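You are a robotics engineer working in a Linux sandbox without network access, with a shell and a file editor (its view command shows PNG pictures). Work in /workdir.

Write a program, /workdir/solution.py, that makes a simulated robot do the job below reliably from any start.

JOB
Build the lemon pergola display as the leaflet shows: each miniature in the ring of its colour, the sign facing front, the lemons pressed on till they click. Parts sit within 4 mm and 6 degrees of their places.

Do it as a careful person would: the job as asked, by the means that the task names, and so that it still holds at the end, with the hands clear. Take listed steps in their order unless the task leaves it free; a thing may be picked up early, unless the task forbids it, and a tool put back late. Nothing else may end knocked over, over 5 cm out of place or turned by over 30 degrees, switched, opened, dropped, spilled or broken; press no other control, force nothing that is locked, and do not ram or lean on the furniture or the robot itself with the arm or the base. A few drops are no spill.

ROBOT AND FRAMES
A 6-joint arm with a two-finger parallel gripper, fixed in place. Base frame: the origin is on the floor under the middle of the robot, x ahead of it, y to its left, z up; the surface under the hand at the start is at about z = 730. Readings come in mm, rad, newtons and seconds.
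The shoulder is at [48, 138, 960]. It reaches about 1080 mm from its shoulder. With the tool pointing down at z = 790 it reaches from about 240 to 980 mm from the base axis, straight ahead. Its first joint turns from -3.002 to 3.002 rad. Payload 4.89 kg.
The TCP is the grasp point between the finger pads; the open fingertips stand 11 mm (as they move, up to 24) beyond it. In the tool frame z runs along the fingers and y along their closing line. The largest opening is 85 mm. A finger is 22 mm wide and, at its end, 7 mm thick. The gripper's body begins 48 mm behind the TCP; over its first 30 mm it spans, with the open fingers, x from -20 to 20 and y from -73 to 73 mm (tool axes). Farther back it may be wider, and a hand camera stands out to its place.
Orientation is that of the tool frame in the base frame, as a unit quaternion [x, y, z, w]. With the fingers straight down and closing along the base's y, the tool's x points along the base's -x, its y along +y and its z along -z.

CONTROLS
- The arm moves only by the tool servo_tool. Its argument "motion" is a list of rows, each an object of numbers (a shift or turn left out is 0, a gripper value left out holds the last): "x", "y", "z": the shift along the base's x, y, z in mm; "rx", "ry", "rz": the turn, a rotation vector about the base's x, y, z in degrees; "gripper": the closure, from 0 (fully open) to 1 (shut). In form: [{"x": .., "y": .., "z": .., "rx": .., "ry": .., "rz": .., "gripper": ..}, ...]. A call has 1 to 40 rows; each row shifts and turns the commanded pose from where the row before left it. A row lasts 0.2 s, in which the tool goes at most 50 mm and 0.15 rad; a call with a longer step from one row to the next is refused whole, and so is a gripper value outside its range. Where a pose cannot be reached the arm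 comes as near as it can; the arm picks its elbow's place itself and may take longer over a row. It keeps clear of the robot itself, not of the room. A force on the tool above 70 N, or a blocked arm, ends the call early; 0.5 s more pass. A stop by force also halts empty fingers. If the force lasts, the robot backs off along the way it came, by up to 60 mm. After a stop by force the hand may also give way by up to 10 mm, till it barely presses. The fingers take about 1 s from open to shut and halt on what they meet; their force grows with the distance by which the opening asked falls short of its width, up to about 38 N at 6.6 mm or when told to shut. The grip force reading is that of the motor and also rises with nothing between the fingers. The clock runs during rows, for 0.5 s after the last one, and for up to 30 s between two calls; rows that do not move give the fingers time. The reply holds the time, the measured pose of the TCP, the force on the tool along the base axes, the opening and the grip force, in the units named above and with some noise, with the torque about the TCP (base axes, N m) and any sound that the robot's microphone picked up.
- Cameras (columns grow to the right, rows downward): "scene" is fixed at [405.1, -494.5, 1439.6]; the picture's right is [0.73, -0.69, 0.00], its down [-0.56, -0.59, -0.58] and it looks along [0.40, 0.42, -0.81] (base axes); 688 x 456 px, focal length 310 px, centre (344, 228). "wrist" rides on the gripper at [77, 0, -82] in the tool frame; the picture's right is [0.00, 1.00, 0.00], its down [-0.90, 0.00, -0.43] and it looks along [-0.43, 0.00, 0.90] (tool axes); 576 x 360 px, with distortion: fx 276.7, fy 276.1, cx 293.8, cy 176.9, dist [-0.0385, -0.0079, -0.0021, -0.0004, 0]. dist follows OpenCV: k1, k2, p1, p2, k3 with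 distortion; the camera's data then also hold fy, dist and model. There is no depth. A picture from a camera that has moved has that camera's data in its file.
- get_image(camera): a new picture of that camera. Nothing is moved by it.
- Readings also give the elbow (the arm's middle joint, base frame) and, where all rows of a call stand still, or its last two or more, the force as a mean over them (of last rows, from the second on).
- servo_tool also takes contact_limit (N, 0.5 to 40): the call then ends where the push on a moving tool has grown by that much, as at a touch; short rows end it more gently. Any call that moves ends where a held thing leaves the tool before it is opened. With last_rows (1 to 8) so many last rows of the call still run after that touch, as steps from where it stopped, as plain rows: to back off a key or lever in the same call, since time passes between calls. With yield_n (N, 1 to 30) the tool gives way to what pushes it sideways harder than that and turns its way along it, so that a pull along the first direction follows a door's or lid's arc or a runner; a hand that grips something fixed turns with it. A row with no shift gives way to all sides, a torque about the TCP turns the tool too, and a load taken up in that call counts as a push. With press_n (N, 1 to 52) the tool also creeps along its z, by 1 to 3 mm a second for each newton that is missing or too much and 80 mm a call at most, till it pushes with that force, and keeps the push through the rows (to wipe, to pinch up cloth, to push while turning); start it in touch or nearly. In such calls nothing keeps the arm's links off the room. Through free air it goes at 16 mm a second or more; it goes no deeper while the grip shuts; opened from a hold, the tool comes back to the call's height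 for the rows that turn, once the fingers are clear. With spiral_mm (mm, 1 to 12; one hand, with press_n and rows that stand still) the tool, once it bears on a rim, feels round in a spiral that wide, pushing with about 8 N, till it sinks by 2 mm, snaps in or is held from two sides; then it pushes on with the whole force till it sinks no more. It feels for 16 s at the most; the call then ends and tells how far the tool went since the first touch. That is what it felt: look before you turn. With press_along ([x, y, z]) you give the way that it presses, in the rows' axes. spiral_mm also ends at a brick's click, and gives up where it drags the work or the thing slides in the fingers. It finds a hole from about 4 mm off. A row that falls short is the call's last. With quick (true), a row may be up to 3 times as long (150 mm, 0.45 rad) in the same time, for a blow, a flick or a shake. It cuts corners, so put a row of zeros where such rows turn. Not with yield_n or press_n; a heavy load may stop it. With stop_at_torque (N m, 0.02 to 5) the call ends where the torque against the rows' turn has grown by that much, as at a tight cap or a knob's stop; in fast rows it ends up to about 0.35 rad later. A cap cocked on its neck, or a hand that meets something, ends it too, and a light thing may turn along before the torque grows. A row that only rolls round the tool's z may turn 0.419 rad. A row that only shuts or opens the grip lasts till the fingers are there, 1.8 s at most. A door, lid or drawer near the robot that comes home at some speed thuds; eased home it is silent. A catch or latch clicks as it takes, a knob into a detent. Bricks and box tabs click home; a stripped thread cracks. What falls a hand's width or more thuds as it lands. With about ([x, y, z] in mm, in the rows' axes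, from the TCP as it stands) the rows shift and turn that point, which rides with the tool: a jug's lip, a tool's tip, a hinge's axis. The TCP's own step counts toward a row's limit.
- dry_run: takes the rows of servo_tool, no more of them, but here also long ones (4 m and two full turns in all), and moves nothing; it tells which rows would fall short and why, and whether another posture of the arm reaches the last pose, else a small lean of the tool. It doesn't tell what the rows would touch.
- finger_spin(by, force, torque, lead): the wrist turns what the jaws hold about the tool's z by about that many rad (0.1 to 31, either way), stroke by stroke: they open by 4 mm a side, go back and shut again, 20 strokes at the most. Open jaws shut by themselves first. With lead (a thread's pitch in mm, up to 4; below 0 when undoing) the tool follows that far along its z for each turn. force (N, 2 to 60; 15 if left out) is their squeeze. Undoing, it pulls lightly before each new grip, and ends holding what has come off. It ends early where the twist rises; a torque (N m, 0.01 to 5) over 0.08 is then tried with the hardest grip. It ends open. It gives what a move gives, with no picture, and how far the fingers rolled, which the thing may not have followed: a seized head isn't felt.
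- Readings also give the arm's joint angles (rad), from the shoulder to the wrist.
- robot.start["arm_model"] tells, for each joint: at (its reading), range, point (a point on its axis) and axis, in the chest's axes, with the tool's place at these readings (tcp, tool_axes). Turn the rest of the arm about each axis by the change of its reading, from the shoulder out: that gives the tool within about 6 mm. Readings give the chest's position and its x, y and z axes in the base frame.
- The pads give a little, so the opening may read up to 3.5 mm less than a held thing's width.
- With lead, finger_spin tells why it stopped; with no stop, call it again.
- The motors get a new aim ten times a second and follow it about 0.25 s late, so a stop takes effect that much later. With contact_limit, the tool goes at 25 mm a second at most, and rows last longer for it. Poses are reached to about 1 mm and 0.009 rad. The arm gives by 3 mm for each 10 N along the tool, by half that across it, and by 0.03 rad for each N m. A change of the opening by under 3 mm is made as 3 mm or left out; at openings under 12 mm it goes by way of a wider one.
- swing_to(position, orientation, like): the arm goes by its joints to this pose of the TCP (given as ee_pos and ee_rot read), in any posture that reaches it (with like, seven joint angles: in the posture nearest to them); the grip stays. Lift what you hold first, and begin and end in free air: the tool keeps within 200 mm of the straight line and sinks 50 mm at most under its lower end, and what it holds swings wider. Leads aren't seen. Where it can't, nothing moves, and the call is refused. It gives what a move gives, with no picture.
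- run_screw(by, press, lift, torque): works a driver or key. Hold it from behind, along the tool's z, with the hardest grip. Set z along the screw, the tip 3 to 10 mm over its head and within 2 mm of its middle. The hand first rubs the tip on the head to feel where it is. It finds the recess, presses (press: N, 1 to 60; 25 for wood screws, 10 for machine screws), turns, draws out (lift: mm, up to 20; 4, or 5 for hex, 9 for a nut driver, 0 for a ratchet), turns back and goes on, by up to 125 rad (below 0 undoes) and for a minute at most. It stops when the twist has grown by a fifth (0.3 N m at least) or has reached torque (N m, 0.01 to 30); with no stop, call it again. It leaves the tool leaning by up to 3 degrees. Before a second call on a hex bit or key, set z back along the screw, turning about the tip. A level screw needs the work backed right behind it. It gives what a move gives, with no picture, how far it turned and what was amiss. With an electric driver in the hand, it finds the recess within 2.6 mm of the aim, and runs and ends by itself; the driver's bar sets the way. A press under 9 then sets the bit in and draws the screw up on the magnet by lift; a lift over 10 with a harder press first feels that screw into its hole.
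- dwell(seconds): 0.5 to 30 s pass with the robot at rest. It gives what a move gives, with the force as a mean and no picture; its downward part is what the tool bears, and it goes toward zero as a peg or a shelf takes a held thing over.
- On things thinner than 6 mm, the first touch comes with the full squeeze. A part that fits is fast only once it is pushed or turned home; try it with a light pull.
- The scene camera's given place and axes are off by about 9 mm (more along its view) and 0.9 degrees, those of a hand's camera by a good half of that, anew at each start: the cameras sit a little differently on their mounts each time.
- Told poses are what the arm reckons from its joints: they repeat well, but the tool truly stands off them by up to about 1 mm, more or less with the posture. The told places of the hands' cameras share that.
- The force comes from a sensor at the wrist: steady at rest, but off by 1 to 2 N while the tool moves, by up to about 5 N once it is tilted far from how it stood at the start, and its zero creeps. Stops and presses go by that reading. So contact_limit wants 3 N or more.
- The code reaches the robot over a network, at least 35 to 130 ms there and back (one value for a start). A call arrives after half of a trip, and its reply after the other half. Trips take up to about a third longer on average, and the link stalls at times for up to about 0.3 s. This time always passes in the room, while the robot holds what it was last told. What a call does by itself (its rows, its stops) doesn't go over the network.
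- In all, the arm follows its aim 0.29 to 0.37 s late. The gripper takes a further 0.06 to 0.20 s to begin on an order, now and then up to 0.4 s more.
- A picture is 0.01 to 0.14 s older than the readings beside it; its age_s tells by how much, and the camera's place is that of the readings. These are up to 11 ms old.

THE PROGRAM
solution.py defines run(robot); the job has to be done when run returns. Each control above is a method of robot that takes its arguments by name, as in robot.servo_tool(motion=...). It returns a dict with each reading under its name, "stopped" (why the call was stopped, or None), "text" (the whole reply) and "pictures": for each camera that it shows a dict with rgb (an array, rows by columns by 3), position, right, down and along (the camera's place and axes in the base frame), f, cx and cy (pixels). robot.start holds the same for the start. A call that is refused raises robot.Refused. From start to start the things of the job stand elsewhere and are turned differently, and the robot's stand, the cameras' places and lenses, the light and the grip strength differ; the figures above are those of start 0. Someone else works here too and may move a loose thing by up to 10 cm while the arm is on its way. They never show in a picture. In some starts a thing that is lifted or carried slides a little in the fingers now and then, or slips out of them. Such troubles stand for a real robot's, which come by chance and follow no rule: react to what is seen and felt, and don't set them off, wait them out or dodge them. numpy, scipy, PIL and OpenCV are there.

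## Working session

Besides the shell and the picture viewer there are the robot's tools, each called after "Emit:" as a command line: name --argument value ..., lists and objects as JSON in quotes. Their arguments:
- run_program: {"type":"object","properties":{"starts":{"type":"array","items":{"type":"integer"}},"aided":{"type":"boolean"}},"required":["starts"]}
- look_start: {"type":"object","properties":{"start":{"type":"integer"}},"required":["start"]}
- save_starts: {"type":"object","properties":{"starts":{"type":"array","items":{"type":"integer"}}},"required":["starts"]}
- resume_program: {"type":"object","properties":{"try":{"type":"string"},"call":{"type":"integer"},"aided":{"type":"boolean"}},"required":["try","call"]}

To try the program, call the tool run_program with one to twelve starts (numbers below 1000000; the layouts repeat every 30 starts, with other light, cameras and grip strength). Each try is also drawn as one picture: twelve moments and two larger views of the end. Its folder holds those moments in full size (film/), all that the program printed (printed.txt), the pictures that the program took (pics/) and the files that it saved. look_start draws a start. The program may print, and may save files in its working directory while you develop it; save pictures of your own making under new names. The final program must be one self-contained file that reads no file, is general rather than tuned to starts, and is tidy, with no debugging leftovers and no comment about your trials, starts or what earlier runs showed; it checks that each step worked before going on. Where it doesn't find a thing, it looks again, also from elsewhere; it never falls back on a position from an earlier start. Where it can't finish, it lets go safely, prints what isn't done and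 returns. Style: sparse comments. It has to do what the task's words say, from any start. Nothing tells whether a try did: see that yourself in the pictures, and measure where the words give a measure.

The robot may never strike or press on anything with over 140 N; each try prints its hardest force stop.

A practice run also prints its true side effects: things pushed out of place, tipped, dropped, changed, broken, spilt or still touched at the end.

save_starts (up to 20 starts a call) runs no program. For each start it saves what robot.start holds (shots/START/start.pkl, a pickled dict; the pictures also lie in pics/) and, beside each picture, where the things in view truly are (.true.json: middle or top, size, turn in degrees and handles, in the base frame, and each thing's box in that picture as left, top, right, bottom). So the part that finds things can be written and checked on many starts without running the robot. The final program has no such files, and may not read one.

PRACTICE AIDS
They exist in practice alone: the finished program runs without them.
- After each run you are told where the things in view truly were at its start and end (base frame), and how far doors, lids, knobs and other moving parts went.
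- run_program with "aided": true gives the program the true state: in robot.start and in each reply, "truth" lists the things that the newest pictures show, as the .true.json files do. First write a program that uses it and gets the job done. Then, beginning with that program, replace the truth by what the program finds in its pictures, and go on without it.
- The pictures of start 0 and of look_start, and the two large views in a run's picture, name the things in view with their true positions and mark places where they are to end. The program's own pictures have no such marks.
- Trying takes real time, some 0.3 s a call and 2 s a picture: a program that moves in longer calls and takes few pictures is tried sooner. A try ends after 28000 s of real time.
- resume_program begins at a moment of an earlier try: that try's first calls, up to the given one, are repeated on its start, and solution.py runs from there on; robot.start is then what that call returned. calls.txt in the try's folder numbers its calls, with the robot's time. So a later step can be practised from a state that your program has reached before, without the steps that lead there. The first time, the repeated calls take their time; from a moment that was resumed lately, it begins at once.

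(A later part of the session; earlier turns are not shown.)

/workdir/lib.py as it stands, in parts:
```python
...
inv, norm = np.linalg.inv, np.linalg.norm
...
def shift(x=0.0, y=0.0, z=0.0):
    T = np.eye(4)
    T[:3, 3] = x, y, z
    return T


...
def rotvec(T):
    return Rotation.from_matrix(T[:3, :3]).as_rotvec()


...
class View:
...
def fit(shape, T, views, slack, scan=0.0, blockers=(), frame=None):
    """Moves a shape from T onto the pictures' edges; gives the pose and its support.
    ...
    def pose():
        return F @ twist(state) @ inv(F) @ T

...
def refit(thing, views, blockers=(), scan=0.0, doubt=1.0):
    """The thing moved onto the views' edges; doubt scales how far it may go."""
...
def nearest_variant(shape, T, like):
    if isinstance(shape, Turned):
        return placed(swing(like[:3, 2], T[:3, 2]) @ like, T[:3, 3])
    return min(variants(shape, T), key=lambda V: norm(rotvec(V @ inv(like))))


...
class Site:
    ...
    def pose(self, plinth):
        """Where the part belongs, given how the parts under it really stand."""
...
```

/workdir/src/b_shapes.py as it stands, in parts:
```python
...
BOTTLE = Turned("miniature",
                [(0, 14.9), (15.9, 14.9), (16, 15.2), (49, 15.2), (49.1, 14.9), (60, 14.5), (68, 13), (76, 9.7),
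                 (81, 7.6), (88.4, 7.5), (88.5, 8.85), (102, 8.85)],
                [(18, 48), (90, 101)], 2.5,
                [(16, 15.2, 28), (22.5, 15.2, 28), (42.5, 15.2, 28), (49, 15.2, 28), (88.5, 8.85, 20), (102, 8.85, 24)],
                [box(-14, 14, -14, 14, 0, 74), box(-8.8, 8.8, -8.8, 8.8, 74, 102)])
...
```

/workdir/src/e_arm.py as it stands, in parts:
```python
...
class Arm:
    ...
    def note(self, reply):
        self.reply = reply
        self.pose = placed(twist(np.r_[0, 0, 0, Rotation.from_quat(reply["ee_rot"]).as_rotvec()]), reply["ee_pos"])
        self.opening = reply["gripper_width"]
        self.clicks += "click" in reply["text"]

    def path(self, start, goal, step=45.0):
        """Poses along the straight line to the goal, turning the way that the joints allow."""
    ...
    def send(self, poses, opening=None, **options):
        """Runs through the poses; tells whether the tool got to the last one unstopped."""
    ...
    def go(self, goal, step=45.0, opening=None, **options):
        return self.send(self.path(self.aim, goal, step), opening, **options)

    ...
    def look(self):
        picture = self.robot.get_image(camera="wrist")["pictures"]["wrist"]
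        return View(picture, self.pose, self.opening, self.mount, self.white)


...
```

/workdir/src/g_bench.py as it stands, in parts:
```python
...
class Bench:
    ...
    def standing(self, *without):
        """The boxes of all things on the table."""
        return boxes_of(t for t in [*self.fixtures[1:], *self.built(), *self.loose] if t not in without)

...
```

```bash
cd /workdir && cat src/e_arm.py src/f_plan.py src/g_bench.py
```

```text
# ---------------------------------------------------------------- the arm

class Kinematics:
    """The six joints of the arm, in the posture that it starts in: elbow up, wrist not flipped."""

    def __init__(self, start):
        model = start["arm_model"]
        real = [0, 1, 3, 4, 5, 6]
        points = np.array(model["point"])[real] + start["chest position"]
        axes = np.array(model["axis"])[real]
        self.limits = np.array(model["range"])[real]
        self.base = points[0]
        self.upper, self.fore = (norm(np.cross(points[k + 1] - points[k], axes[1])) for k in (1, 2))
        self.aside = (points[4] - points[0]) @ axes[1]
        self.wrist = (points[4] - points[5]) @ axes[4]
        self.hand = (np.array(model["tcp"]) + start["chest position"] - points[4]) @ axes[5]

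    def solve(self, T):
        """The joint angles for a tool pose, or None."""
        x, z = T[:3, 0], T[:3, 2]
        centre = T[:3, 3] - self.hand * z - self.base
        if norm(centre[:2]) < self.aside + 60:
            return None
        pan = np.arctan2(centre[1], centre[0]) - np.arcsin(self.aside / norm(centre[:2]))
        out, left = np.array([np.cos(pan), np.sin(pan), 0]), np.array([-np.sin(pan), np.cos(pan), 0])
        back = unit(np.cross(left, z))
        joint = centre + self.wrist * back
        r, h = joint @ out, joint[2]
        cosine = (r * r + h * h - self.upper ** 2 - self.fore ** 2) / (2 * self.upper * self.fore)
        if abs(cosine) > 1:
            return None
        elbow = np.arccos(cosine)
        lift = np.arctan2(r, h) - np.arctan2(self.fore * np.sin(elbow), self.upper + self.fore * cosine)
        nod = lift + elbow + np.pi / 2 - (np.arctan2(-back @ out, -back[2]) + np.pi / 2) % (2 * np.pi) + np.pi / 2
        q = np.array([pan, lift, elbow, nod, np.arccos(np.clip(left @ z, -1, 1)),
                      np.arctan2(np.cross(back, x) @ z, back @ x)])
        spare = np.minimum(q - self.limits[:, 0], self.limits[:, 1] - q)
        return q if (spare > [0.1, 0.1, 0.2, 0.1, 0.05, 0.06]).all() and q[4] > 0.22 else None

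    def chain(self, q):
        """The elbow, the three joints of the wrist and the tool's pose."""
        out, left = np.array([np.cos(q[0]), np.sin(q[0]), 0]), np.array([-np.sin(q[0]), np.cos(q[0]), 0])

        def along(a):
            return np.sin(a) * out + np.cos(a) * Z

        elbow = self.base + self.upper * along(q[1])
        first = elbow + self.fore * along(q[1] + q[2])
        back = -along(q[1] + q[2] - q[3] + np.pi / 2)
        second = first + self.aside * left
        third = second - self.wrist * back
        z = np.cos(q[4]) * left + np.sin(q[4]) * np.cross(back, left)
        x = np.cos(q[5]) * back + np.sin(q[5]) * np.cross(z, back)
        T = shift(*third + self.hand * z)
        T[:3, :3] = np.c_[x, np.cross(z, x), z]
        return elbow, first, second, third, T

    def spheres(self, q):
        """Centres and radii of spheres that cover the forearm and the wrist."""
        elbow, first, second, third, T = self.chain(q)
        z = T[:3, 2]
        links = [(elbow, first, 50, 9), (first - 0.25 * (second - first), second, 52, 5),
                 (second - 0.2 * (third - second), third, 48, 4), (third - 25 * z, third + 80 * z, 45, 4)]
        return (np.vstack([np.linspace(a, b, n) for a, b, _, n in links]),
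                np.concatenate([np.full(n, r) for _, _, r, n in links]))


class Arm:
    """Moves the tool and keeps the last readings and the commanded pose."""

    def __init__(self, robot):
        self.robot = robot
        self.kin = Kinematics(robot.start)
        self.mount, self.white = np.eye(4), 220.0
        self.clicks = 0
        self.note(robot.start)
        self.aim = self.pose.copy()

    def note(self, reply):
        self.reply = reply
        self.pose = placed(twist(np.r_[0, 0, 0, Rotation.from_quat(reply["ee_rot"]).as_rotvec()]), reply["ee_pos"])
        self.opening = reply["gripper_width"]
        self.clicks += "click" in reply["text"]

    def path(self, start, goal, step=45.0):
        """Poses along the straight line to the goal, turning the way that the joints allow."""
        a, b = self.kin.solve(start), self.kin.solve(goal)
        way = goal[:3, 3] - start[:3, 3]
        spin = rotvec(goal @ inv(start))
        by_joints = a is not None and b is not None and (norm(spin) > 0.6 or abs(b[5] - a[5]) > 2)
        n = int(norm(way) / step + 0.999) or 1
        while True:
            poses = []
            for t in np.arange(1, n) / n:
                R = self.kin.chain(a + t * (b - a))[4] if by_joints else twist(np.r_[0, 0, 0, t * spin]) @ start
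                poses.append(placed(R, start[:3, 3] + t * way))
            poses.append(goal)
            widest = max(norm(rotvec(q @ inv(p))) for p, q in zip([start] + poses, poses))
            if widest < 0.145 or n > 150:
                return poses
            n = max(n + 1, int(n * widest / 0.145))

    def send(self, poses, opening=None, **options):
        """Runs through the poses; tells whether the tool got to the last one unstopped."""
        for k in range(0, len(poses), 40):
            rows, last = [], self.aim
            for T in poses[k:k + 40]:
                step = np.r_[T[:3, 3] - last[:3, 3], np.degrees(rotvec(T @ inv(last)))]
                rows.append(dict(zip(("x", "y", "z", "rx", "ry", "rz"), step.tolist())))
                last = T
            if opening is not None:
                rows[0]["gripper"] = float(np.clip(1 - opening / 85, 0, 1))
            self.note(self.robot.servo_tool(motion=rows, **options))
            if self.reply["stopped"] or norm(self.pose[:3, 3] - last[:3, 3]) > 12:
                way = [self.aim] + poses[k:k + 40]
                way = [placed(b, p) for a, b in zip(way, way[1:]) for p in np.linspace(a[:3, 3], b[:3, 3], 30)]
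                on_line = min(way, key=lambda T: norm((T - self.pose)[:3, 3]))
                self.aim = on_line if "row's line" in self.reply["text"] else self.pose.copy()
                note('STOP', self.reply["stopped"], self.reply["force"])  # DEV
                return False
            self.aim = last
        return True

    def go(self, goal, step=45.0, opening=None, **options):
        return self.send(self.path(self.aim, goal, step), opening, **options)

    def grip(self, opening):
        self.note(self.robot.servo_tool(motion=[{"gripper": float(np.clip(1 - opening / 85, 0, 1))}]))

    def look(self):
        picture = self.robot.get_image(camera="wrist")["pictures"]["wrist"]
        return View(picture, self.pose, self.opening, self.mount, self.white)


def camera_pose(target, distance, yaw, lean):
    """The tool pose whose camera looks at the target from that far, leaning from the vertical towards yaw."""
    R = downward(yaw, lean - 25.5)
    sight = apply(turn(Z, yaw) @ turn(Y, -lean), -Z)
    return placed(R, np.asarray(target) - distance * sight - apply(R, CAMERA_AT))


# ---------------------------------------------------------------- holds and places

class Hold:
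    """A way to hold a part: the fingertips reach depth past the point, the pads are width apart."""

    def __init__(self, cost, point, R, depth, width, spare):
        self.cost, self.width, self.opening = cost, width, round(width + spare)
        self.tool = placed(R, np.add(point, (depth - fingertip(width)) * R[:3, 2]))


@lru_cache(maxsize=None)
def holds_for(shape):
    holds = []
    for spare, extra in ((14, 0), (7, 3)):
        for pitch in (0, 15, -15, 30, -30, 45, -45, 60, -60):
            cost, R, slant = extra + abs(pitch) / 15, downward(0, pitch), np.radians(abs(pitch))
            if shape is BOTTLE:
                holds.append(Hold(cost, (0, 0, 95), R, 14 - abs(pitch) / 8, 17.7, spare))
                if abs(pitch) >= 30:
                    holds.append(Hold(cost - 0.5, (0, 0, 48), R, 7, 30, spare))
            elif shape is POST:
                holds.append(Hold(cost, (0, 0, 138), R, 17, 13.5, spare))
                if abs(pitch) >= 30:
                    holds.append(Hold(cost, (0, 0, 100), R, (5.2 - 11 * np.cos(slant)) / np.sin(slant), 13.5, spare))
            elif shape is LEMON:
                holds.append(Hold(extra + abs(pitch) / 60 + 0.7 * (pitch < 0), (0, 0, 20), R, 7, 29.8, spare))
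            elif abs(pitch) <= 45:
                low = 29 if shape is SIGN else -5.6
                for x in (0, 12, -12, 25, -25, 48, -48):
                    for side in (0, 180):
                        point = (x * np.cos(np.radians(side)), 0, low + 11 * np.sin(slant))
                        best = -12 if shape is RAFTER else 0
                        holds.append(Hold(cost + abs(x - best) / 20, point, turn(Z, side) @ R, 0, shape.size[1], spare))
    return sorted(holds, key=lambda hold: hold.cost)


def variants(shape, T):
    """The poses in which a part looks the same as at T."""
    if isinstance(shape, Turned):
        level = heading(T[2, :2]) if abs(T[2, 2]) < 0.9 else 0
        return [T @ turn(Z, level + a) for a in range(0, 360, 15)]
    return [T] if shape is SIGN else [T, T @ turn(Z, 180)]


def nearest_variant(shape, T, like):
    if isinstance(shape, Turned):
        return placed(swing(like[:3, 2], T[:3, 2]) @ like, T[:3, 3])
    return min(variants(shape, T), key=lambda V: norm(rotvec(V @ inv(like))))


def spanning(a, b, drop):
    """The level pose midway between two points, its x running from one to the other."""
    return shift(*(a + b) / 2 - drop * Z) @ turn(Z, heading(b - a))


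class Site:
    """A place in the display: its part, its pose on the plinth, how far the part sinks in, and what it rests on."""

    def __init__(self, shape, x, y, z, sink, colour=None, on=(), yaw=0):
        self.shape, self.colour, self.sink, self.on = shape, colour, sink, on
        self.plan, self.part = shift(x, y, z) @ turn(Z, yaw), None

    def pose(self, plinth):
        """Where the part belongs, given how the parts under it really stand."""
        T = plinth @ self.plan
        points = []
        for site in self.on:
            nominal, actual = plinth @ site.plan, site.part.pose
            if site.shape is POST:
                points.append(apply(actual, (0, 0, 180)))
            else:
                points.append(apply(nearest_variant(BEAM, actual, nominal), (self.plan[0, 3], 0, 0)))
        if not points:
            return T
        if len(points) == 2:
            T = spanning(*points, 0)
        return placed(T, np.r_[np.mean(points, 0)[:2], (plinth @ self.plan)[2, 3]])

    def __str__(self):
        x, y = self.plan[:2, 3]
        return f"{Thing(self.shape, self.plan, self.colour)} at ({x:.0f}, {y:.0f}) on the plinth"


POST_SINK, SIGN_SINK, LEMON_SINK = 20.0, 10.0, 14.0


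def sites_in_order(colours):
    """The places of all parts, in the order of the leaflet."""
    shoulder = 156 - POST_SINK
    bottles = [Site(BOTTLE, x, y, -8, 8, colour) for (x, y), colour in zip(RINGS, colours)]
    posts = [Site(POST, x, y, -POST_SINK, POST_SINK) for x, y in HOLES]
    beams = [Site(BEAM, 0, HOLES[k][1], shoulder + 7.8, 30, on=posts[k:k + 2]) for k in (0, 2)]
    rafters = [Site(RAFTER, x, 0, shoulder + 11.4, 12, on=beams, yaw=90) for x in NOTCHES]
    lemons = [Site(LEMON, *post.plan[:2, 3], shoulder + 30 - LEMON_SINK, LEMON_SINK, on=[post]) for post in posts]
    return bottles + [Site(SIGN, 0, SLOT_Y, -SIGN_SINK, SIGN_SINK)] + posts + beams + rafters + lemons


# ---------------------------------------------------------------- moving and looking

class Bench:
    """What is known of the bench, and the ways to move and look about on it."""

    def __init__(self, robot):
        self.arm = Arm(robot)
        self.fixtures, self.loose, self.sites = (), [], []
        self.plinth = self.held = self.view = None

    def built(self):
        return [self.plinth] + [site.part for site in self.sites if site.part]

    def standing(self, *without):
        """The boxes of all things on the table."""
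        return boxes_of(t for t in [*self.fixtures[1:], *self.built(), *self.loose] if t not in without)

    def obstacles(self, *without):
        table, leaflet = self.fixtures[:2]
        return self.standing(*without) + table.boxes + moved(table.pose, ROOM) + [(B, h + 8) for B, h in leaflet.boxes]

    def clearance(self, T, opening, boxes, load=None):
        """The room around the arm, the hand and its load at a pose; below zero where it can't be taken."""
        q = self.arm.kin.solve(T)
        if q is None:
            return -99.0
        centres, radii = self.arm.kin.spheres(q)
        body = apply(T, hand_skin(85)[2][0][::7])
        room = min((distances(boxes, centres) - radii).min() - 10,
                   (norm(body[:, None] - centres[:9], axis=2) - radii[:9]).min() + 10)
        for points, margin in hand_skin(round(opening)) + ([] if load is None else [(load, 0)]):
            if room > 0:
                room = min(room, gap(boxes, apply(T, points)) - margin)
        return room

    def load(self):
        return self.held and apply(self.held.pose, self.held.shape.skin[::3])

    def raised(self, T, z):
        """The pose lifted to z, and drawn in towards the shoulder as far as the reach needs."""
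        T = placed(T, np.r_[T[:2, 3], max(z, T[2, 3])])
        inward = unit((self.arm.kin.base - T[:3, 3]) * [1, 1, 0])
        poses = (shift(*inward * d) @ T for d in range(0, 330, 15))
        return next((P for P in poses if self.arm.kin.solve(shift(*-8 * inward) @ P) is not None), T)

    def routes(self, start, goal):
        top = max(start[2, 3], goal[2, 3])
        if norm((goal - start)[:2, 3]) > 200:
            tallest = max([apply(t.pose, t.shape.skin)[:, 2].max() for t in self.loose], default=0)
            hang = 25 if self.held is None else start[2, 3] - apply(start, self.load())[:, 2].min()
            top = max(top, tallest + hang + 20)
        if top < min(start[2, 3], goal[2, 3]) + 60 or norm((goal - start)[:2, 3]) <= 200:
            yield [goal]
        for z in top + np.array([0, 40, 90, 150, 220]):
            a, b = self.raised(start, z), self.raised(goal, z)
            yield [a, b, goal]
            inner = self.raised(placed(downward(), self.plinth.pose[:3, 3] * [0.6, 1, 1]), z)
            yield [a, inner, b, goal]

    def travel(self, goal, opening=None):
        """Takes the hand to a pose by a way that is clear of everything known."""
        start, boxes, load = self.arm.aim, self.obstacles(), self.load()
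        width = max(self.arm.opening, opening or 0)
        ends = [(T, self.clearance(T, width, boxes, load)) for T in (start, goal)]

        def clear(poses):
            joints = [self.arm.kin.solve(T) for T in poses]
            if any(q is None for q in joints) or np.abs(np.diff(joints, axis=0)).max(initial=0) > 0.7:
                return False
            for T in poses:
                need = min([22] + [room - 2 + 0.08 * (norm((T - E)[:3, 3]) + 80 * norm(rotvec(T @ inv(E))))
                                   for E, room in ends])
                if self.clearance(T, width, boxes, load) < need:
                    return False
            return True

        for stops in self.routes(start, goal):
            poses, last = [], start
            for stop in stops:
                if not np.allclose(stop, last, atol=1e-3):
                    poses += self.arm.path(last, stop, 30 if self.held else 40) + [stop]
                last = stop
            if not poses or clear(poses):
                if not self.arm.send(poses[:-1], opening):
                    raise Trouble(f"the arm was stopped on its way ({self.arm.reply['stopped']})")
                return
        raise Trouble("there is no clear way for the arm")

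    def look(self):
        self.view = self.arm.look()
        return self.view

    def look_at(self, things, earlier=(), distance=190):
        """Takes a near picture of things, from another side than the earlier views."""
        points = np.vstack([apply(t.pose, t.shape.skin[::len(t.shape.skin) // 25 + 1]) for t in things])
        target = (points.min(0) + points.max(0)) / 2
        now, boxes, blockers = self.arm.kin.solve(self.arm.aim), self.obstacles(), self.standing(*things)
        camera, options = inv(self.view.tool) @ self.view.pose, []
        for yaw, pitch, aside, far in product(range(0, 360, 30), (-15, 5, 25, 45), (0, -0.5, 0.5), (1, 1.3, 1.7)):
            R = downward(yaw, pitch)
            sight = (R @ camera)[:3, :3] @ unit(np.array([aside, -0.12, 1]))
            T = placed(R, target - far * distance * sight - apply(R, camera[:3, 3]))
            q = self.arm.kin.solve(T)
            if q is not None:
                apart = min([angle(sight, target - view.eye) for view in earlier], default=90)
                options.append((0.25 * np.abs(q - now).max() if now is not None else 0, max(0, 45 - apart) / 12,
                                1.5 * far, abs(angle(sight, -Z) - 30) / 25, 0.3 * abs(aside), T))
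        best = (np.inf, None)
        for *costs, T in sorted(options, key=lambda o: sum(o[:-1])):
            if sum(costs) >= best[0]:
                break
            cost = sum(costs) + 4 * (1 - self.view.moved_to(T).sees(points, blockers).mean())
            if cost < best[0] and self.clearance(T, 85, boxes) > 25:
                best = cost, T
        if best[1] is None:
            raise Trouble(f"the {things[0]} can't be looked at")
        self.travel(best[1], 85)
        return self.look()

    def aim_at(self, target, height, lean, yaw=0):
        """A pose that looks at the target from a height, leaning more where the reach is short."""
        for more in range(0, 41, 4):
            way = yaw if more == 0 else heading(target - self.arm.kin.base) * min(1, more / 12)
            T = camera_pose(target, height / np.cos(np.radians(lean + more)), way, lean + more)
            if self.arm.kin.solve(shift(x=10) @ T) is not None:
                return T
        return None

    def fly(self, T):
        if self.fixtures:
            self.travel(T, 85)
        elif not self.arm.go(T, opening=85):
            raise Trouble("the arm was stopped on its way")

    def sweep(self, centre, offsets):
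        """Pictures of the whole bench, from high above it."""
        views = []
        for dx, dy, lean in offsets:
            T = self.aim_at(centre + [dx, dy, 0], 335, lean)
            if T is not None and (not self.fixtures or self.clearance(T, 85, self.obstacles()) > 20):
                self.fly(T)
                views.append(self.look())
        return views

    def settle_in(self):
        """Finds the plinth, calibrates the camera on it, and looks over the bench."""
        ahead = np.array([690.0, -60.0, TABLE_Z])
        for dx, dy in ((0, 0), (-60, -150), (-60, 150), (100, 0)):
            self.fly(self.aim_at(ahead + [dx, dy, 0], 420, 20))
            views = [self.look()]
            T, merit = find_plinth(views[0], TABLE_Z + PLINTH_HEIGHT)
            if merit > 0.55:
                break
        else:
            raise Trouble("the plinth is not to be seen")
        for distance, yaw, lean in ((230, 0, 8), (260, 0, 45), (220, -75, 20), (220, 75, 20)):
            P = camera_pose(T[:3, 3], distance, yaw, lean)
            if self.arm.kin.solve(P) is not None:
                self.fly(P)
                views.append(self.look())
        self.arm.mount, T = calibrate(views, T, self.arm.mount)
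        self.arm.white = np.median([sample(v.rgb, v.project(apply(T, [line((-80, 50, 0), (80, 50, 0))[0]])))[0]
                                    for v in views[1:]], (0, 1))
        self.fly(placed(downward(), np.r_[T[:2, 3] - [80, 0], T[2, 3] + 240]))
        views += self.sweep(T[:3, 3] - PLINTH_HEIGHT * Z, SWEEP)
        shown = [v for v in views if support(PLINTH, T, [v])[1] > 100]
        self.arm.mount, T = calibrate(shown, T, self.arm.mount)
        for view in views:
            view.adjust(self.arm.mount, self.arm.white)
        self.plinth = Thing(PLINTH, T)
        self.sites = sites_in_order(ring_colours(views[1:5], T))
        self.fixtures = find_fixtures(views, T[:3, 3], T[2, 3] - PLINTH_HEIGHT)
        self.loose = find_parts(self.wanted(), views, self.fixtures, self.built())
        note('settled', self.arm.mount[:3, 3], T[:3, 3], heading(T[:, 0]), len(self.loose), [s.colour for s in self.sites[:5]])  # DEV

    def wanted(self):
        return [(site.shape, site.colour) for site in self.sites if not site.part]

    def survey(self):
        """Looks over the whole bench again, since things are not where they were."""
        table = self.fixtures[0].pose
        self.sweeps = getattr(self, "sweeps", 0) + 1
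        jog = np.array([(0, 0, 0), (30, 45, 8), (-30, -45, -5)][self.sweeps % 3])
        views = self.sweep(apply(table, (210, 0, 0)), np.array(SWEEP) + jog)
        self.fixtures = find_fixtures(views, self.plinth.pose[:3, 3], table[2, 3])
        self.loose = find_parts(self.wanted(), views, self.fixtures, self.built())
        note('surveyed', len(self.loose), len(self.wanted()))  # DEV


TABLE_Z = 730.0
SWEEP = [(-40, -200, 12), (-40, -380, 12), (150, -380, 28), (150, -200, 28), (170, 30, 32), (140, 230, 28),
         (140, 420, 28), (-60, 420, 12), (-60, 230, 12)]


def ring_colours(views, plinth):
    """The colour of each ring on the plinth."""
    misses = []
    for x, y in RINGS:
        points = apply(plinth, circle(x, y, 0, 19, 24)[0])
        pixels = np.vstack([sample(v.log, v.project(points)[None])[0][v.sees(points)] for v in views])
        hue = cv2.cvtColor(np.exp(np.median(pixels, 0))[None, None], cv2.COLOR_RGB2HSV)[0, 0, 0]
        misses.append([abs((hue - TINTS[colour][0] + 180) % 360 - 180) for colour in COLOURS])
    return [COLOURS[k] for k in linear_sum_assignment(np.square(misses))[1]]
```

```bash
cd /workdir && cat src/h_build.py src/z_dev.py mk.py dev.py show.py
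```

```text
# ---------------------------------------------------------------- building

class Builder(Bench):
    """Picks the parts and puts them in their places."""

    def inspect(self, thing):
        """Looks at a loose part from two sides and updates its pose; gives the views."""
        views = [self.look_at([thing])]
        views.append(self.look_at([thing], views))
        z, blockers = self.fixtures[0].pose[2, 3], self.standing(thing)
        place = shift(*thing.middle[:2], z) @ turn(Z, heading(thing.pose[:, 2 if thing.shape is LEMON else 0]))
        rivals = [Thing(thing.shape, T) for T in ways_to_rest(thing.shape, place, boxes_of(self.fixtures[2:]))]
        seen, merit = identify([thing] + rivals, views, blockers, 7.0)
        note('inspect', thing, seen.middle, seen.middle - thing.middle, 'tilt', angle(seen.pose[:3, 2], Z), 'merit', merit, things=[seen], views=views)  # DEV
        if merit < thing.shape.likely:
            raise Trouble(f"the {thing} is not where it was")
        thing.pose = seen.pose
        return views

    def best_pose(self, poses, hold, boxes, rise, bound):
        """The cheapest of the tool poses at which the hand can come, grip and leave: (cost, pose)."""
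        options, now = [], self.arm.kin.solve(self.arm.aim)
        for T in poses:
            q = self.arm.kin.solve(T)
            ends = (T @ shift(z=-BACK), shift(z=rise) @ T)
            if q is not None and all(self.arm.kin.solve(P) is not None for P in ends):
                wrist = 0.1 * abs(q[5]) + (0 if now is None else 0.05 * abs(q[5] - now[5]))
                options.append(((angle(T[:3, 2], -Z) / 30) ** 2 + wrist + 3 * (abs(q[5]) > 2.85), T))
        best = (bound, None)
        for cost, T in sorted(options, key=lambda o: o[0]):
            if cost >= best[0]:
                break
            room = np.inf if self.clearance(T, hold.opening, boxes) > 0.7 else 0
            for P in (shift(z=6) @ T, T @ shift(z=-25), T @ shift(z=-BACK), shift(z=rise / 2) @ T, shift(z=rise) @ T):
                if room > 1:
                    room = min(room, self.clearance(P, hold.opening, boxes))
            if room > 1 and cost + max(0, 16 / room - 2) < best[0]:
                best = cost + max(0, 16 / room - 2), T
        return best

    def plan(self, thing, goals, sink, holds=None):
        """The best way to take a part to one of the goals: (cost, hold, pose to pick, pose to place), or None."""
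        boxes, best, bound = self.obstacles(thing), None, 30.0
        starts = variants(thing.shape, thing.pose)
        for hold in holds or holds_for(thing.shape):
            if hold.cost >= bound:
                break
            first, pick = self.best_pose([T @ hold.tool for T in starts], hold, boxes, LIFT, bound - hold.cost)
            if pick is not None:
                second, place = self.best_pose([T @ hold.tool for T in goals], hold, boxes, sink + 15,
                                               bound - hold.cost - first)
                if place is not None:
                    bound = hold.cost + first + second
                    best = bound, hold, pick, place
        return best

    def pick(self, thing, hold, T, views):
        self.arm.grip(hold.opening)
        self.travel(T @ shift(z=-BACK))
        view, blockers = self.look(), self.standing(thing)
        seen = refit(thing, views + [view], blockers, doubt=0.3)
        merit = merit_of(seen, [view], blockers)
        note('hover', seen.middle - thing.middle, 'merit', merit, things=[seen], views=[view])  # DEV
        if merit < 0.7 * thing.shape.likely:
            raise Trouble(f"the {thing} is not where it was")
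        T, thing.pose = seen.pose @ inv(thing.pose) @ T, seen.pose
        if not self.arm.send(self.arm.path(self.arm.aim, T @ shift(z=8 - BACK), 8)
                             + self.arm.path(T @ shift(z=8 - BACK), T, 5), contact_limit=6):
            self.arm.go(T @ shift(z=-BACK), 10)
            raise Trouble(f"the fingers met something on their way to the {thing}")
        note('at part', self.arm.error())  # DEV
        self.arm.grip(0)
        note('shut', self.arm.opening, self.arm.reply["force"], self.arm.error())  # DEV
        if not -4.5 < self.arm.opening - hold.width < 2.5:
            self.arm.grip(max(hold.opening, self.arm.opening + 8))
            self.arm.go(T @ shift(z=-BACK), 10)
            raise Trouble(f"the fingers did not close on the {thing}")
        self.loose.remove(thing)
        self.held, self.hold = Thing(thing.shape, between_pads(thing.shape, inv(self.arm.pose) @ thing.pose), thing.colour), hold
        if not self.arm.go(shift(z=LIFT) @ T, 5, contact_limit=15):
            raise Trouble(f"the {thing} did not come away")
        note('lifted', self.arm.opening, self.arm.reply["force"])  # DEV

    def in_hand(self):
        """The held part, in the base frame."""
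        return Thing(self.held.shape, self.arm.pose @ self.held.pose, self.held.colour)

    def sight(self, site=None, scan=6.0):
        """Takes a picture and finds in it how the part sits in the fingers and where the display stands."""
        if self.arm.opening < self.hold.width - 5:
            raise Trouble(f"the {self.held} has slipped out")
        view, part = self.look(), self.in_hand()
        pads = self.arm.pose @ shift(z=15)
        T, merit = fit(part.shape, part.pose, [view], (3, 0.3, 3, 0.006, 0.05, 0.006), scan, self.standing(), pads)
        note('in hand', (inv(pads) @ T @ inv(part.pose) @ pads)[:3, 3], np.degrees(rotvec(inv(pads) @ T @ inv(part.pose) @ pads)), 'merit', merit, things=[Thing(part.shape, T)], views=[view])  # DEV
        self.held.pose = inv(self.arm.pose) @ T
        self.track([view], self.in_hand().boxes)
        for under in site.on if site else ():
            blockers = self.standing(under.part) + self.in_hand().boxes
            seen = refit(under.part, [view], blockers, doubt=0.1)
            note('  under', seen.middle - under.part.middle, support(seen.shape, seen.pose, [view], blockers), things=[seen], views=[view])  # DEV
            under.part.pose = seen.pose

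    def track(self, views, blockers=()):
        """Follows the plinth, and the parts on it, in views that show it."""
        blockers = self.standing(self.plinth) + list(blockers)
        T, merit = fit(PLINTH, self.plinth.pose, views, (3, 3, 1, 0, 0, 0.02), 5, blockers)
        note('  plinth', (T - self.plinth.pose)[:3, 3], heading(T[:, 0]) - heading(self.plinth.pose[:, 0]), support(PLINTH, T, views, blockers), things=[Thing(PLINTH, T)], views=views)  # DEV
        if merit < 0.45:
            raise Trouble("the plinth is not where it was")
        change = T @ inv(self.plinth.pose)
        for thing in self.built():
            thing.pose = change @ thing.pose

    def target(self, site):
        """The tool pose that puts the held part in its place."""
        goal = nearest_variant(site.shape, site.pose(self.plinth.pose), self.in_hand().pose)
        return goal @ inv(self.held.pose)

    def put(self, site, place):
        """Carries the held part over its place and lets it down into it."""
        top = max(apply(t.pose, t.shape.skin)[:, 2].max() for t in self.built())
        self.travel(self.raised(place, place[2, 3] + top + 20 - apply(place, self.load())[:, 2].min()))
        self.sight(site, 10)
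        self.travel(shift(z=site.sink + 16) @ self.target(site))
        for attempt in range(4):
            self.arm.go(shift(z=site.sink + 6) @ self.target(site), 2.5, contact_limit=5)
            note('low hover', self.arm.error())  # DEV
            self.sight(site, 4)
            T = self.target(site)
            entry = shift(z=site.sink + 3) @ T
            self.arm.send(self.arm.path(self.arm.aim, entry, 1.5) + self.arm.path(entry, shift(z=-4) @ T, 1.5), contact_limit=5)
            high = self.arm.pose[2, 3] - T[2, 3]
            note('lowered', 'high', high, self.arm.error(), self.arm.reply["force"], self.arm.reply["wrist_torque"])  # DEV
            if high < site.sink - 3:
                return
            self.arm.go(shift(z=site.sink + 16) @ T, 4)
        raise Trouble(f"the {self.held} does not go in")

    def release(self):
        """Opens the fingers and draws them back; gives the part as it was let go."""
        part = self.in_hand()
        self.arm.grip(self.hold.opening)
        self.held = None
        self.arm.go(self.arm.aim @ shift(z=-BACK), 10)
        return part

    def confirm(self, site):
        """Checks that the part stands in its place."""
        part = site.part
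        views = [self.look()]
        views.append(self.look_at([part], views))
        self.track(views)
        blockers = self.standing(part)
        seen = refit(part, views, blockers, 5.0)
        part.pose = seen.pose
        nominal = nearest_variant(site.shape, self.plinth.pose @ site.plan, part.pose)
        off = inv(self.plinth.pose)[:3, :3] @ (part.middle - apply(nominal, site.shape.middle))
        note('confirm', site, off, np.degrees(rotvec(part.pose @ inv(nominal))), merit_of(part, views, blockers), things=[part], views=views)  # DEV

    def choose(self, site):
        """The loose part for a site that is best to take."""
        goals = variants(site.shape, site.pose(self.plinth.pose))
        things = [t for t in self.loose if (t.shape, t.colour) == (site.shape, site.colour)]
        if not things:
            raise Trouble(f"no {Thing(site.shape, None, site.colour)} is to be seen")
        plans = [(self.plan(thing, goals, site.sink), thing) for thing in things]
        return min(plans, key=lambda p: p[0][0] if p[0] else np.inf)[1]

    def fill(self, site):
        thing = self.choose(site)
        views = self.inspect(thing)
        plan = self.plan(thing, variants(site.shape, site.pose(self.plinth.pose)), site.sink)
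        if plan is None:
            raise Trouble(f"the {thing} can't be taken")
        _, hold, pick, place = plan
        note('plan', plan[0], 'tilts', angle(pick[:3, 2], -Z), angle(place[:3, 2], -Z), 'open', hold.opening, hold.tool[:3, 3])  # DEV
        self.pick(thing, hold, pick, views)
        self.put(site, place)
        if site.shape is LEMON:
            self.press_on(site)
        site.part = self.release()
        self.confirm(site)

    def press_on(self, site):
        for force in (15, 30, 50):
            clicks = self.arm.clicks
            self.arm.send([self.arm.aim] * 8, press_n=force, press_along=[0, 0, -1])
            note('press', force, self.arm.pose[2, 3] - self.target(site)[2, 3], self.arm.error(), self.arm.reply["force"], self.arm.reply["text"][-260:])  # DEV
            if self.arm.clicks > clicks:
                break
        self.arm.send([self.arm.aim] * 8, press_n=2, press_along=[0, 0, -1])
        self.arm.aim = self.arm.pose.copy()

    def build(self):
        for site in self.sites:
            checkpoint(self)  # DEV
            if not site.part:
                self.fill(site)


BACK, LIFT = 65.0, 40.0


def between_pads(shape, T):
    """A part's pose in the tool frame, once the closing pads have centred it and turned it flat against them."""
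    if isinstance(shape, Turned):
        R = swing(T[:3, 2], T[:3, 2] * [1, 0, 1])
    else:
        face = T[:3, 1 + np.abs(T[1, 1:3]).argmax()]
        R = swing(face, Y * np.sign(face[1]))
    T = shift(z=15) @ R @ shift(z=-15) @ T
    return shift(y=-apply(T, shape.middle)[1]) @ T


def run(robot):
    builder = Builder(robot)
    builder.settle_in()
    builder.build()


# ------- dev harness
import pickle, time, traceback, os
LOG = []
class Proxy:
    def __init__(self, robot, calls=0):
        self.r, self.start, self.Refused, self.calls = robot, robot.start, robot.Refused, calls
    def __getattr__(self, name):
        f = getattr(self.r, name)
        def call(**k):
            out = f(**k); self.calls += 1
            if 't' in out: NOW[0] = out['t']
            for l in out['text'].split('\n'):
                if any(w in l for w in ('sound', 'heard', 'click', 'thud')) and name != 'get_image': note('SOUND', l)
            return out
        return call
NOW = [0.0]; ROBOT = [None]
def fmt(x):
    if isinstance(x, (float, np.floating)): return f'{x:.2f}'
    if isinstance(x, (np.ndarray, list, tuple)): return '[' + ' '.join(f'{v:.1f}' if isinstance(v, (float, np.floating)) and not isinstance(x, tuple) else fmt(v) for v in x) + ']'
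    return str(x)
def note(*a, things=(), views=()):
    text = f'{ROBOT[0].calls:4d} {NOW[0]:6.1f} ' + ' '.join(fmt(x) for x in a)
    open('log.txt', 'a').write(text + '\n')
    if views: LOG.append((text, [(t.shape.name, t.pose.copy(), t.colour) for t in things], [v.call for v in views]))
SHOTS = {}
def _look(self):
    picture = self.robot.get_image(camera="wrist")["pictures"]["wrist"]
    v = View(picture, self.pose, self.opening, self.mount, self.white); v.call = self.robot.calls
    SHOTS[v.call] = ({k: x for k, x in picture.items() if k != 'rgb'}, self.pose.copy(), self.opening)
    return v
Arm.look = _look
Arm.error = lambda self: ((self.pose - self.aim)[:3, 3], 1000 * rotvec(self.pose @ inv(self.aim)))
SH = {s.name: s for s in (PLINTH, BEAM, RAFTER, SIGN, BOTTLE, POST, LEMON, TABLE, LEAFLET, RACK_TRAY, RAIL_TRAY)}
def pack(t): return t and (t.shape.name, t.pose.copy(), t.colour)
def unpack(t): return t and Thing(SH[t[0]], t[1], t[2])
CK = {}
def checkpoint(b):
    CK[ROBOT[0].calls] = dict(fixtures=[pack(t) for t in b.fixtures], loose=[pack(t) for t in b.loose], plinth=pack(b.plinth), parts=[pack(s.part) for s in b.sites],
        colours=[s.colour for s in b.sites[:5]], mount=b.arm.mount, white=b.arm.white, aim=b.arm.aim.copy(), model=b.arm.kin.__dict__.copy(), last=(b.arm.pose.copy(), b.arm.opening))
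    note('--- checkpoint', sum(bool(s.part) for s in b.sites), 'cpu', time.process_time()); dump(b)
def dump(b):
    pickle.dump(dict(log=LOG, shots=SHOTS, ck=CK, mount=b.arm.mount, white=b.arm.white), open('dump.pkl', 'wb'))
def restore(b, c):
    b.fixtures = tuple(map(unpack, c['fixtures'])); b.loose = list(map(unpack, c['loose'])); b.plinth = unpack(c['plinth'])
    b.sites = sites_in_order(c['colours'])
    for s, p in zip(b.sites, c['parts']): s.part = unpack(p)
    b.arm.mount, b.arm.white, b.arm.aim = c['mount'], c['white'], c['aim']
_run = run
def run(robot):
    ROBOT[0] = robot = Proxy(robot)
    builders = []
    init, settle = Builder.__init__, Builder.settle_in
    def _init(self, r):
        if RESUME:
            c = pickle.load(open(f'/workdir/runs/{RESUME[0]}/dump.pkl', 'rb'))['ck'][RESUME[1]]
            Kinematics.__init__ = lambda k, s: k.__dict__.update(c['model'])
            if 'ee_pos' not in r.start:
                r.start = dict(r.start, ee_pos=c['last'][0][:3, 3], ee_rot=Rotation.from_matrix(c['last'][0][:3, :3]).as_quat(), gripper_width=c['last'][1])
            def _settle(self):
                restore(self, c); robot.calls = RESUME[1]; self.look()
            Builder.settle_in = _settle
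        init(self, r); builders.append(self)
    Builder.__init__ = _init
    try:
        _run(robot)
    except Exception:
        note(traceback.format_exc()); print(traceback.format_exc()[-600:])
    finally:
        Builder.__init__, Builder.settle_in = init, settle
        if builders: dump(builders[0])
    print('calls', robot.calls, 'cpu', round(time.process_time()))
"""mk.py [final | RUN CALL]"""
import sys,glob,re
lib=''.join(open(f).read() for f in sorted(glob.glob('/workdir/src/[a-y]_*.py')))
if sys.argv[1:]==['final']:
    out=''.join(l for l in lib.splitlines(True) if '# DEV' not in l)
else:
    res=(sys.argv[1],int(sys.argv[2])) if len(sys.argv)>2 else None
    out=lib+open('/workdir/src/z_dev.py').read()+f'RESUME = {res!r}\n'
compile(out,'solution.py','exec');open('/workdir/solution.py','w').write(out);print(len(out.splitlines()),'lines')
import glob,pickle,json,time
from tools import montage,load
LIB=''.join(open(f).read() for f in sorted(glob.glob('/workdir/src/[a-y]_*.py')))
open('/workdir/lib.py','w').write(LIB)
from lib import *
np.set_printoptions(suppress=True,precision=2,linewidth=200)
def oldviews(run,mount):
    out=[]
    for s in pickle.load(open(f'/workdir/runs/{run}/shots.pkl','rb')):
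        if 'wrist' not in s['pictures']: continue
        r=s['state'];T=placed(twist(np.r_[0,0,0,Rotation.from_quat(r['ee_rot']).as_rotvec()]),r['ee_pos'])
        out.append(View(s['pictures']['wrist'],T,r['gripper_width'],mount,220.))
    return out
def draw(view,items=(),k=2,mask=False,blockers=(),gamma=1):
    im=cv2.resize((255*(view.rgb/255.)**gamma).astype(np.uint8),None,fx=k,fy=k,interpolation=cv2.INTER_CUBIC)
    if mask:
        m=cv2.resize(view.free,None,fx=k,fy=k)>.5
        im[m!=ndimage.binary_erosion(m,border_value=1)]=(255,0,255)
    cols=[(0,255,0),(255,0,255),(0,255,255),(255,0,0),(0,0,255),(255,255,0)]
    for i,(sh,T) in enumerate(items):
        P,_=outline_in(view,sh,T,blockers)
        for u in view.project(apply(T,P)): cv2.circle(im,tuple(int(round(c*16)) for c in (u+.5)*k-.5),12 if k<3 else 18,cols[i%6],-1,cv2.LINE_AA,4)
    return im
def crop(view,items,pt,size=100,k=4,**kw):
    im=draw(view,items,k,**kw);u=((view.project(np.array(pt,float))+.5)*k).astype(int);s=size*k//2
    im=np.pad(im,((s+400,s+400),(s+400,s+400),(0,0)));u=np.clip(u,-400,[576*k+400,360*k+400])+400
    return im[u[1]:u[1]+2*s,u[0]:u[0]+2*s]
def survey(s,run='006'):
    S=pickle.load(open(f'/workdir/runs/{run}_start{s}/shots.pkl','rb'))
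    M,P=pickle.load(open(f'/workdir/runs/{run}_start{s}/cal.pkl','rb'))
    vs=oldviews(f'{run}_start{s}',M)
    w=np.median(sample(vs[1].rgb,vs[1].project(apply(P,np.array([[[x,y,0] for x in range(-80,81,10) for y in (-35,45,60)]]))))[0],0)
    for v in vs: v.adjust(M,w)
    truth={}
    for x in S:
        for t in x.get('truth',[]): truth[(t['name'],tuple(t['centre']))]=t
    return vs,P,list(truth.values())
def rect(v,T,w,h,res,step=10,gamma=.8):
    x,y=np.meshgrid(np.arange(-w,w,res),np.arange(h,-h,-res))
    im=sample(v.rgb,v.project(apply(T,np.stack([x,y,0*x],-1))),cv2.INTER_CUBIC);im=(255*(im/255.)**gamma).astype(np.uint8);o=im.copy()
    for x in np.arange(-(w//step)*step,w,step): cv2.line(o,(int(round((x+w)/res)),0),(int(round((x+w)/res)),im.shape[0]),(255,0,255) if x%(5*step)==0 else (0,255,255),1)
    for y in np.arange(-(h//step)*step,h,step): cv2.line(o,(0,int(round((h-y)/res))),(im.shape[1],int(round((h-y)/res))),(255,0,255) if y%(5*step)==0 else (0,255,255),1)
    return cv2.addWeighted(im,.7,o,.3,0)
SH={s.name:s for s in (PLINTH,BEAM,RAFTER,SIGN,BOTTLE,POST,LEMON,TABLE,LEAFLET,RACK_TRAY,RAIL_TRAY)}
def things(s): return [Thing(SH[n],T,c) for n,T,c in pickle.load(open(f'/workdir/tmp/F{s}.pkl','rb'))]
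import lib as _lib
def _note(*a,**k): pass
_lib.note=_note
class Run:
    def __init__(s,name):
        s.dir=(glob.glob(f'/workdir/runs/{name}*')or[name])[0];s.d=pickle.load(open(s.dir+'/dump.pkl','rb'));s.log=s.d['log'];s.cache={}
    def view(s,c):
        if c not in s.cache:
            p,T,w=s.d['shots'][c];f=sorted(glob.glob(f'{s.dir}/pics/*_wrist.png'),key=lambda f:int(f.split('/')[-1].split('_')[0]))
            ks=sorted(s.d['shots']);f=f[len(f)-len(ks)+ks.index(c)]
            s.cache[c]=View(dict(p,rgb=np.ascontiguousarray(cv2.imread(f)[...,::-1])),T,w,s.d['mount'],s.d['white']);s.cache[c].call=c
        return s.cache[c]
    def entries(s,key,name=None,lo=0,hi=1e9):
        for text,ths,calls in s.log:
            if key in text and lo<=int(text.split()[0])<=hi and (name is None or ths[0][0]==name): yield text,[Thing(SH[n],T,c) for n,T,c in ths],[s.view(c) for c in calls]
    def builder(s,call):
        c=s.d['ck'][call];b=Builder.__new__(Builder);b.arm=Arm.__new__(Arm);b.arm.kin=Kinematics.__new__(Kinematics);b.arm.kin.__dict__.update(c['model'])
        u=lambda t:t and Thing(SH[t[0]],t[1],t[2])
        b.fixtures=tuple(map(u,c['fixtures']));b.loose=list(map(u,c['loose']));b.plinth=u(c['plinth']);b.sites=sites_in_order(c['colours'])
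        for x,p in zip(b.sites,c['parts']): x.part=u(p)
        b.arm.aim=b.arm.pose=c['aim'];b.arm.opening=85;b.held=None;b.view=s.view(max(k for k in s.d['shots'] if k<=call+1));return b
from dev import *
import sys
r=Run(sys.argv[1]);lo,hi=int(sys.argv[2]),int(sys.argv[3]);k=float(sys.argv[4]) if len(sys.argv)>4 else 1
by={}
for text,ths,vs in r.entries('',None,lo,hi):
    for v in vs: by.setdefault(v.call,{}).update({(t.shape.name,tuple((t.middle/40).round())):(t.shape,t.pose) for t in ths})
ims=[]
for c in sorted(by):
    im=draw(r.view(c),list(by[c].values()),2);cv2.putText(im,str(c),(5,40),0,1.4,(255,255,0),3);ims.append(im)
montage(ims,min(len(ims),int(3/k)) or 1,'tmp/a.png',k/2)
```

```bash
cd /workdir && ls && ls runs shots 2>/dev/null | head -60 && cat runs/007_start2/log.txt | cut -c1-220 && cat tools.py
```

```text
cal0.py
dev.py
dev0.py
ex.py
exlib.py
lib.py
m1.py
m2.py
mk.py
par.sh
pics
runs
shots
show.py
solution.py
src
start0
t1.py
t2.py
t3.py
t4.py
t5.py
t6.py
t7.py
t8.py
tmp
tools.py
runs:
002_start1
003_start0
004_start0
005_start0
006_start0
006_start1
006_start2
006_start3
006_start4
006_start5
006_start6
006_start7
006_start8
006_start9
007_start2

shots:
0
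1
2
3
4
5
6
7
8
9
  29   32.0 settled [0.9 -1.5 -7.5] [692.2 -116.3 758.1] -88.86 20 [yellow orange green blue red]
  29   32.0 --- checkpoint 0 cpu 27.36
  33   67.5 inspect yellow miniature [725.4 164.9 789.0] [0.4 0.0 -0.8] tilt 0.11 merit 0.53
  33   67.5 plan 0.22 tilts 0.11 0.00 open 32 [-0.0 0.0 105.7]
  36   73.0 hover [0.0 -0.0 -0.1] merit 0.49
  37   76.6 at part [[-1.2 -1.7 -0.5] [-0.8 1.9 -2.0]]
  38   78.0 shut 17.70 [0.4 -0.5 -0.2] [[-1.3 -1.8 -0.5] [-2.8 1.9 -2.0]]
  39   80.2 lifted 17.70 [0.2 -0.8 -1.3]
  41   84.1 in hand [-0.1 0.2 0.7] [-0.4 3.9 0.0] merit 0.55
  41   84.1   plinth [-0.0 0.1 -0.1] 0.00 [0.95 286]
  43   86.6 low hover [[-1.6 -1.8 -0.7] [0.8 -3.5 0.1]]
  44   86.6 in hand [0.5 -0.0 -0.9] [-0.2 -4.4 -0.0] merit 0.67
  44   86.6   plinth [-0.1 0.0 0.2] -0.01 [0.95 291]
  45   89.3 STOP stopped in row 10: the force on the tool changed by as much as was asked; the commanded pose now lies on the row's line, as far along as the tool got [-0.9 -0.3 0.6]
  45   89.3 lowered high 4.47 [[-1.4 -1.5 -0.0] [4.2 -10.5 -0.4]] [-0.9 -0.3 0.6] [0.1 -0.1 0.0]
  50   95.3   plinth [-0.0 -0.1 -0.2] -0.04 [0.94 450]
  50   95.3 confirm yellow miniature at (-86, 5) on the plinth [1.3 -0.8 4.6] [0.4 -0.6 0.0] 0.65
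  50   95.3 --- checkpoint 1 cpu 28.53
  54  101.9 inspect orange miniature [725.7 336.0 788.9] [0.7 0.2 -1.0] tilt 0.57 merit 0.59
  54  101.9 plan 0.19 tilts 0.57 0.00 open 32 [-0.0 0.0 105.7]
  57  107.0 hover [-0.1 -0.0 -0.2] merit 0.55
  58  110.5 at part [[-1.9 -1.7 0.7] [0.2 6.0 -3.1]]
  59  111.8 shut 17.70 [-0.3 -1.2 0.4] [[-1.9 -1.7 0.8] [0.2 6.0 -3.1]]
  60  114.0 lifted 17.70 [-0.6 -1.3 -1.4]
  62  119.7 in hand [0.9 0.1 -0.7] [-0.1 -0.8 -0.0] merit 0.65
  62  119.7   plinth [0.3 -0.0 0.2] 0.06 [0.95 236]
  62  119.7 Traceback (most recent call last):
  File "solution.py", line 1571, in run
    _run(robot)
    ~~~~^^^^^^^
  File "solution.py", line 1504, in run
    builder.build()
    ~~~~~~~~~~~~~^^
  File "solution.py", line 1484, in build
    self.fill(site)
    ~~~~~~~~~^^^^^^
  File "solution.py", line 1464, in fill
    self.put(site, place)
    ~~~~~~~~^^^^^^^^^^^^^
  File "solution.py", line 1410, in put
    self.travel(shift(z=site.sink + 16) @ self.target(site))
    ~~~~~~~~~~~^^^^^^^^^^^^^^^^^^^^^^^^^^^^^^^^^^^^^^^^^^^^^
  File "solution.py", line 1167, in travel
    raise Trouble("there is no clear way for the arm")
<run_path>.Trouble: there is no clear way for the arm

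import pickle,cv2,numpy as np,json,glob
def load(s): return pickle.load(open(f'/workdir/shots/{s}/start.pkl','rb'))
def montage(ims,cols,path,scale=1):
    h=max(i.shape[0] for i in ims);w=max(i.shape[1] for i in ims)
    rows=(len(ims)+cols-1)//cols
    M=np.zeros((rows*h,cols*w,3),np.uint8)
    for k,i in enumerate(ims):
        M[(k//cols)*h:(k//cols)*h+i.shape[0],(k%cols)*w:(k%cols)*w+i.shape[1]]=i
    if scale!=1: M=cv2.resize(M,None,fx=scale,fy=scale,interpolation=cv2.INTER_CUBIC if scale>1 else cv2.INTER_AREA)
    cv2.imwrite(path,M[:,:,::-1])
```

View /workdir/start0/pics/000_scene.png

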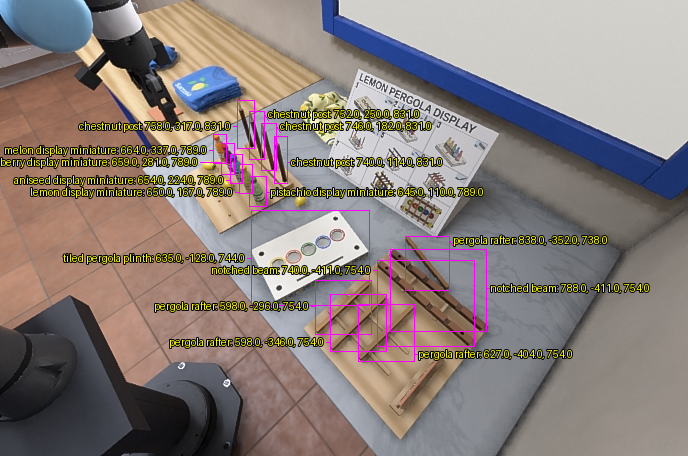

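```bash
cd /workdir && python3 - <<'EOF'
import re
def sub(f,a,b,n=1):
    s=open(f).read(); assert s.count(a)>=1,(f,a); open(f,'w').write(s.replace(a,b) if n==0 else s.replace(a,b,n))
sub('src/b_shapes.py','[(16, 15.2, 28), (22.5, 15.2, 28)','[(0.5, 14.7, 28), (16, 15.2, 28), (22.5, 15.2, 28)')
sub('src/g_bench.py','''                need = min([22] + [room - 2 + 0.08 * (norm((T - E)[:3, 3]) + 80 * norm(rotvec(T @ inv(E))))
                                   for E, room in ends])''','''                need = min([22] + [min(room - 2, 5) + 0.12 * (norm((T - E)[:2, 3]) + 80 * norm(rotvec(T @ inv(E))))
                                   for E, room in ends])''')
sub('src/g_bench.py','30 if self.held else 40) + [stop]','30 if self.held else 40) + [stop] * 2')
sub('src/g_bench.py','poses[:-1], opening','poses[:-2], opening')
sub('src/e_arm.py','''    def grip(self, opening):''','''    def resync(self):
        """Counts further moves from where the tool really is."""
        self.aim = self.pose.copy()

    def creep(self, goal, tolerance=0.25):
        """Corrects small errors until the readings agree with the goal."""
        for _ in range(4):
            self.resync()
            if norm((goal - self.pose)[:2, 3]) < tolerance and norm(rotvec(goal @ inv(self.pose))) < 0.004:
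                return
            self.go(goal, 2.0, contact_limit=5)
            note('   creep', (self.pose - goal)[:3, 3], 1000 * rotvec(self.pose @ inv(goal)))  # DEV
        self.resync()

    def grip(self, opening):''')
sub('src/h_build.py','''        view, blockers = self.look(), self.standing(thing)
        seen = refit(thing, views + [view]''','''        self.arm.resync()
        view, blockers = self.look(), self.standing(thing)
        seen = refit(thing, views + [view]''')
sub('src/h_build.py','''        T, merit = fit(part.shape, part.pose, [view], (3, 0.3, 3, 0.006, 0.05, 0.006), scan, self.standing(), pads)
''','''        near, far = (fit(part.shape, part.pose, [view], (3, 0.3, 3, 0.006, 0.05, 0.006), s, self.standing(), pads)
                     for s in (0, scan))
        T, merit = far if far[1] > near[1] + 0.08 else near
''')
sub('src/h_build.py','''            entry = shift(z=site.sink + 3) @ T
            self.arm.send(self.arm.path(self.arm.aim, entry, 1.5) + self.arm.path(entry, shift(z=-4) @ T, 1.5), contact_limit=5)
''','''            self.arm.creep(shift(z=site.sink + 3) @ T)
            self.arm.go(shift(z=-6) @ T, 1.5, contact_limit=5)
''')
sub('src/h_build.py',"note('lowered', 'high', high, self.arm.error(),","note('lowered', 'high', high, (self.arm.pose - T)[:2, 3],")
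sub('src/h_build.py','if high < site.sink - 3:','if high < min(site.sink - 3, 2 if site.shape is BOTTLE else 99):')
sub('src/h_build.py','''        part.pose = seen.pose
        nominal = nearest_variant(site.shape, self.plinth.pose @ site.plan, part.pose)
''','''        part.pose = nearest_variant(site.shape, seen.pose, self.plinth.pose @ site.plan)
        nominal = nearest_variant(site.shape, self.plinth.pose @ site.plan, part.pose)
''')
EOF
python3 mk.py
```

```text
1595 lines
```

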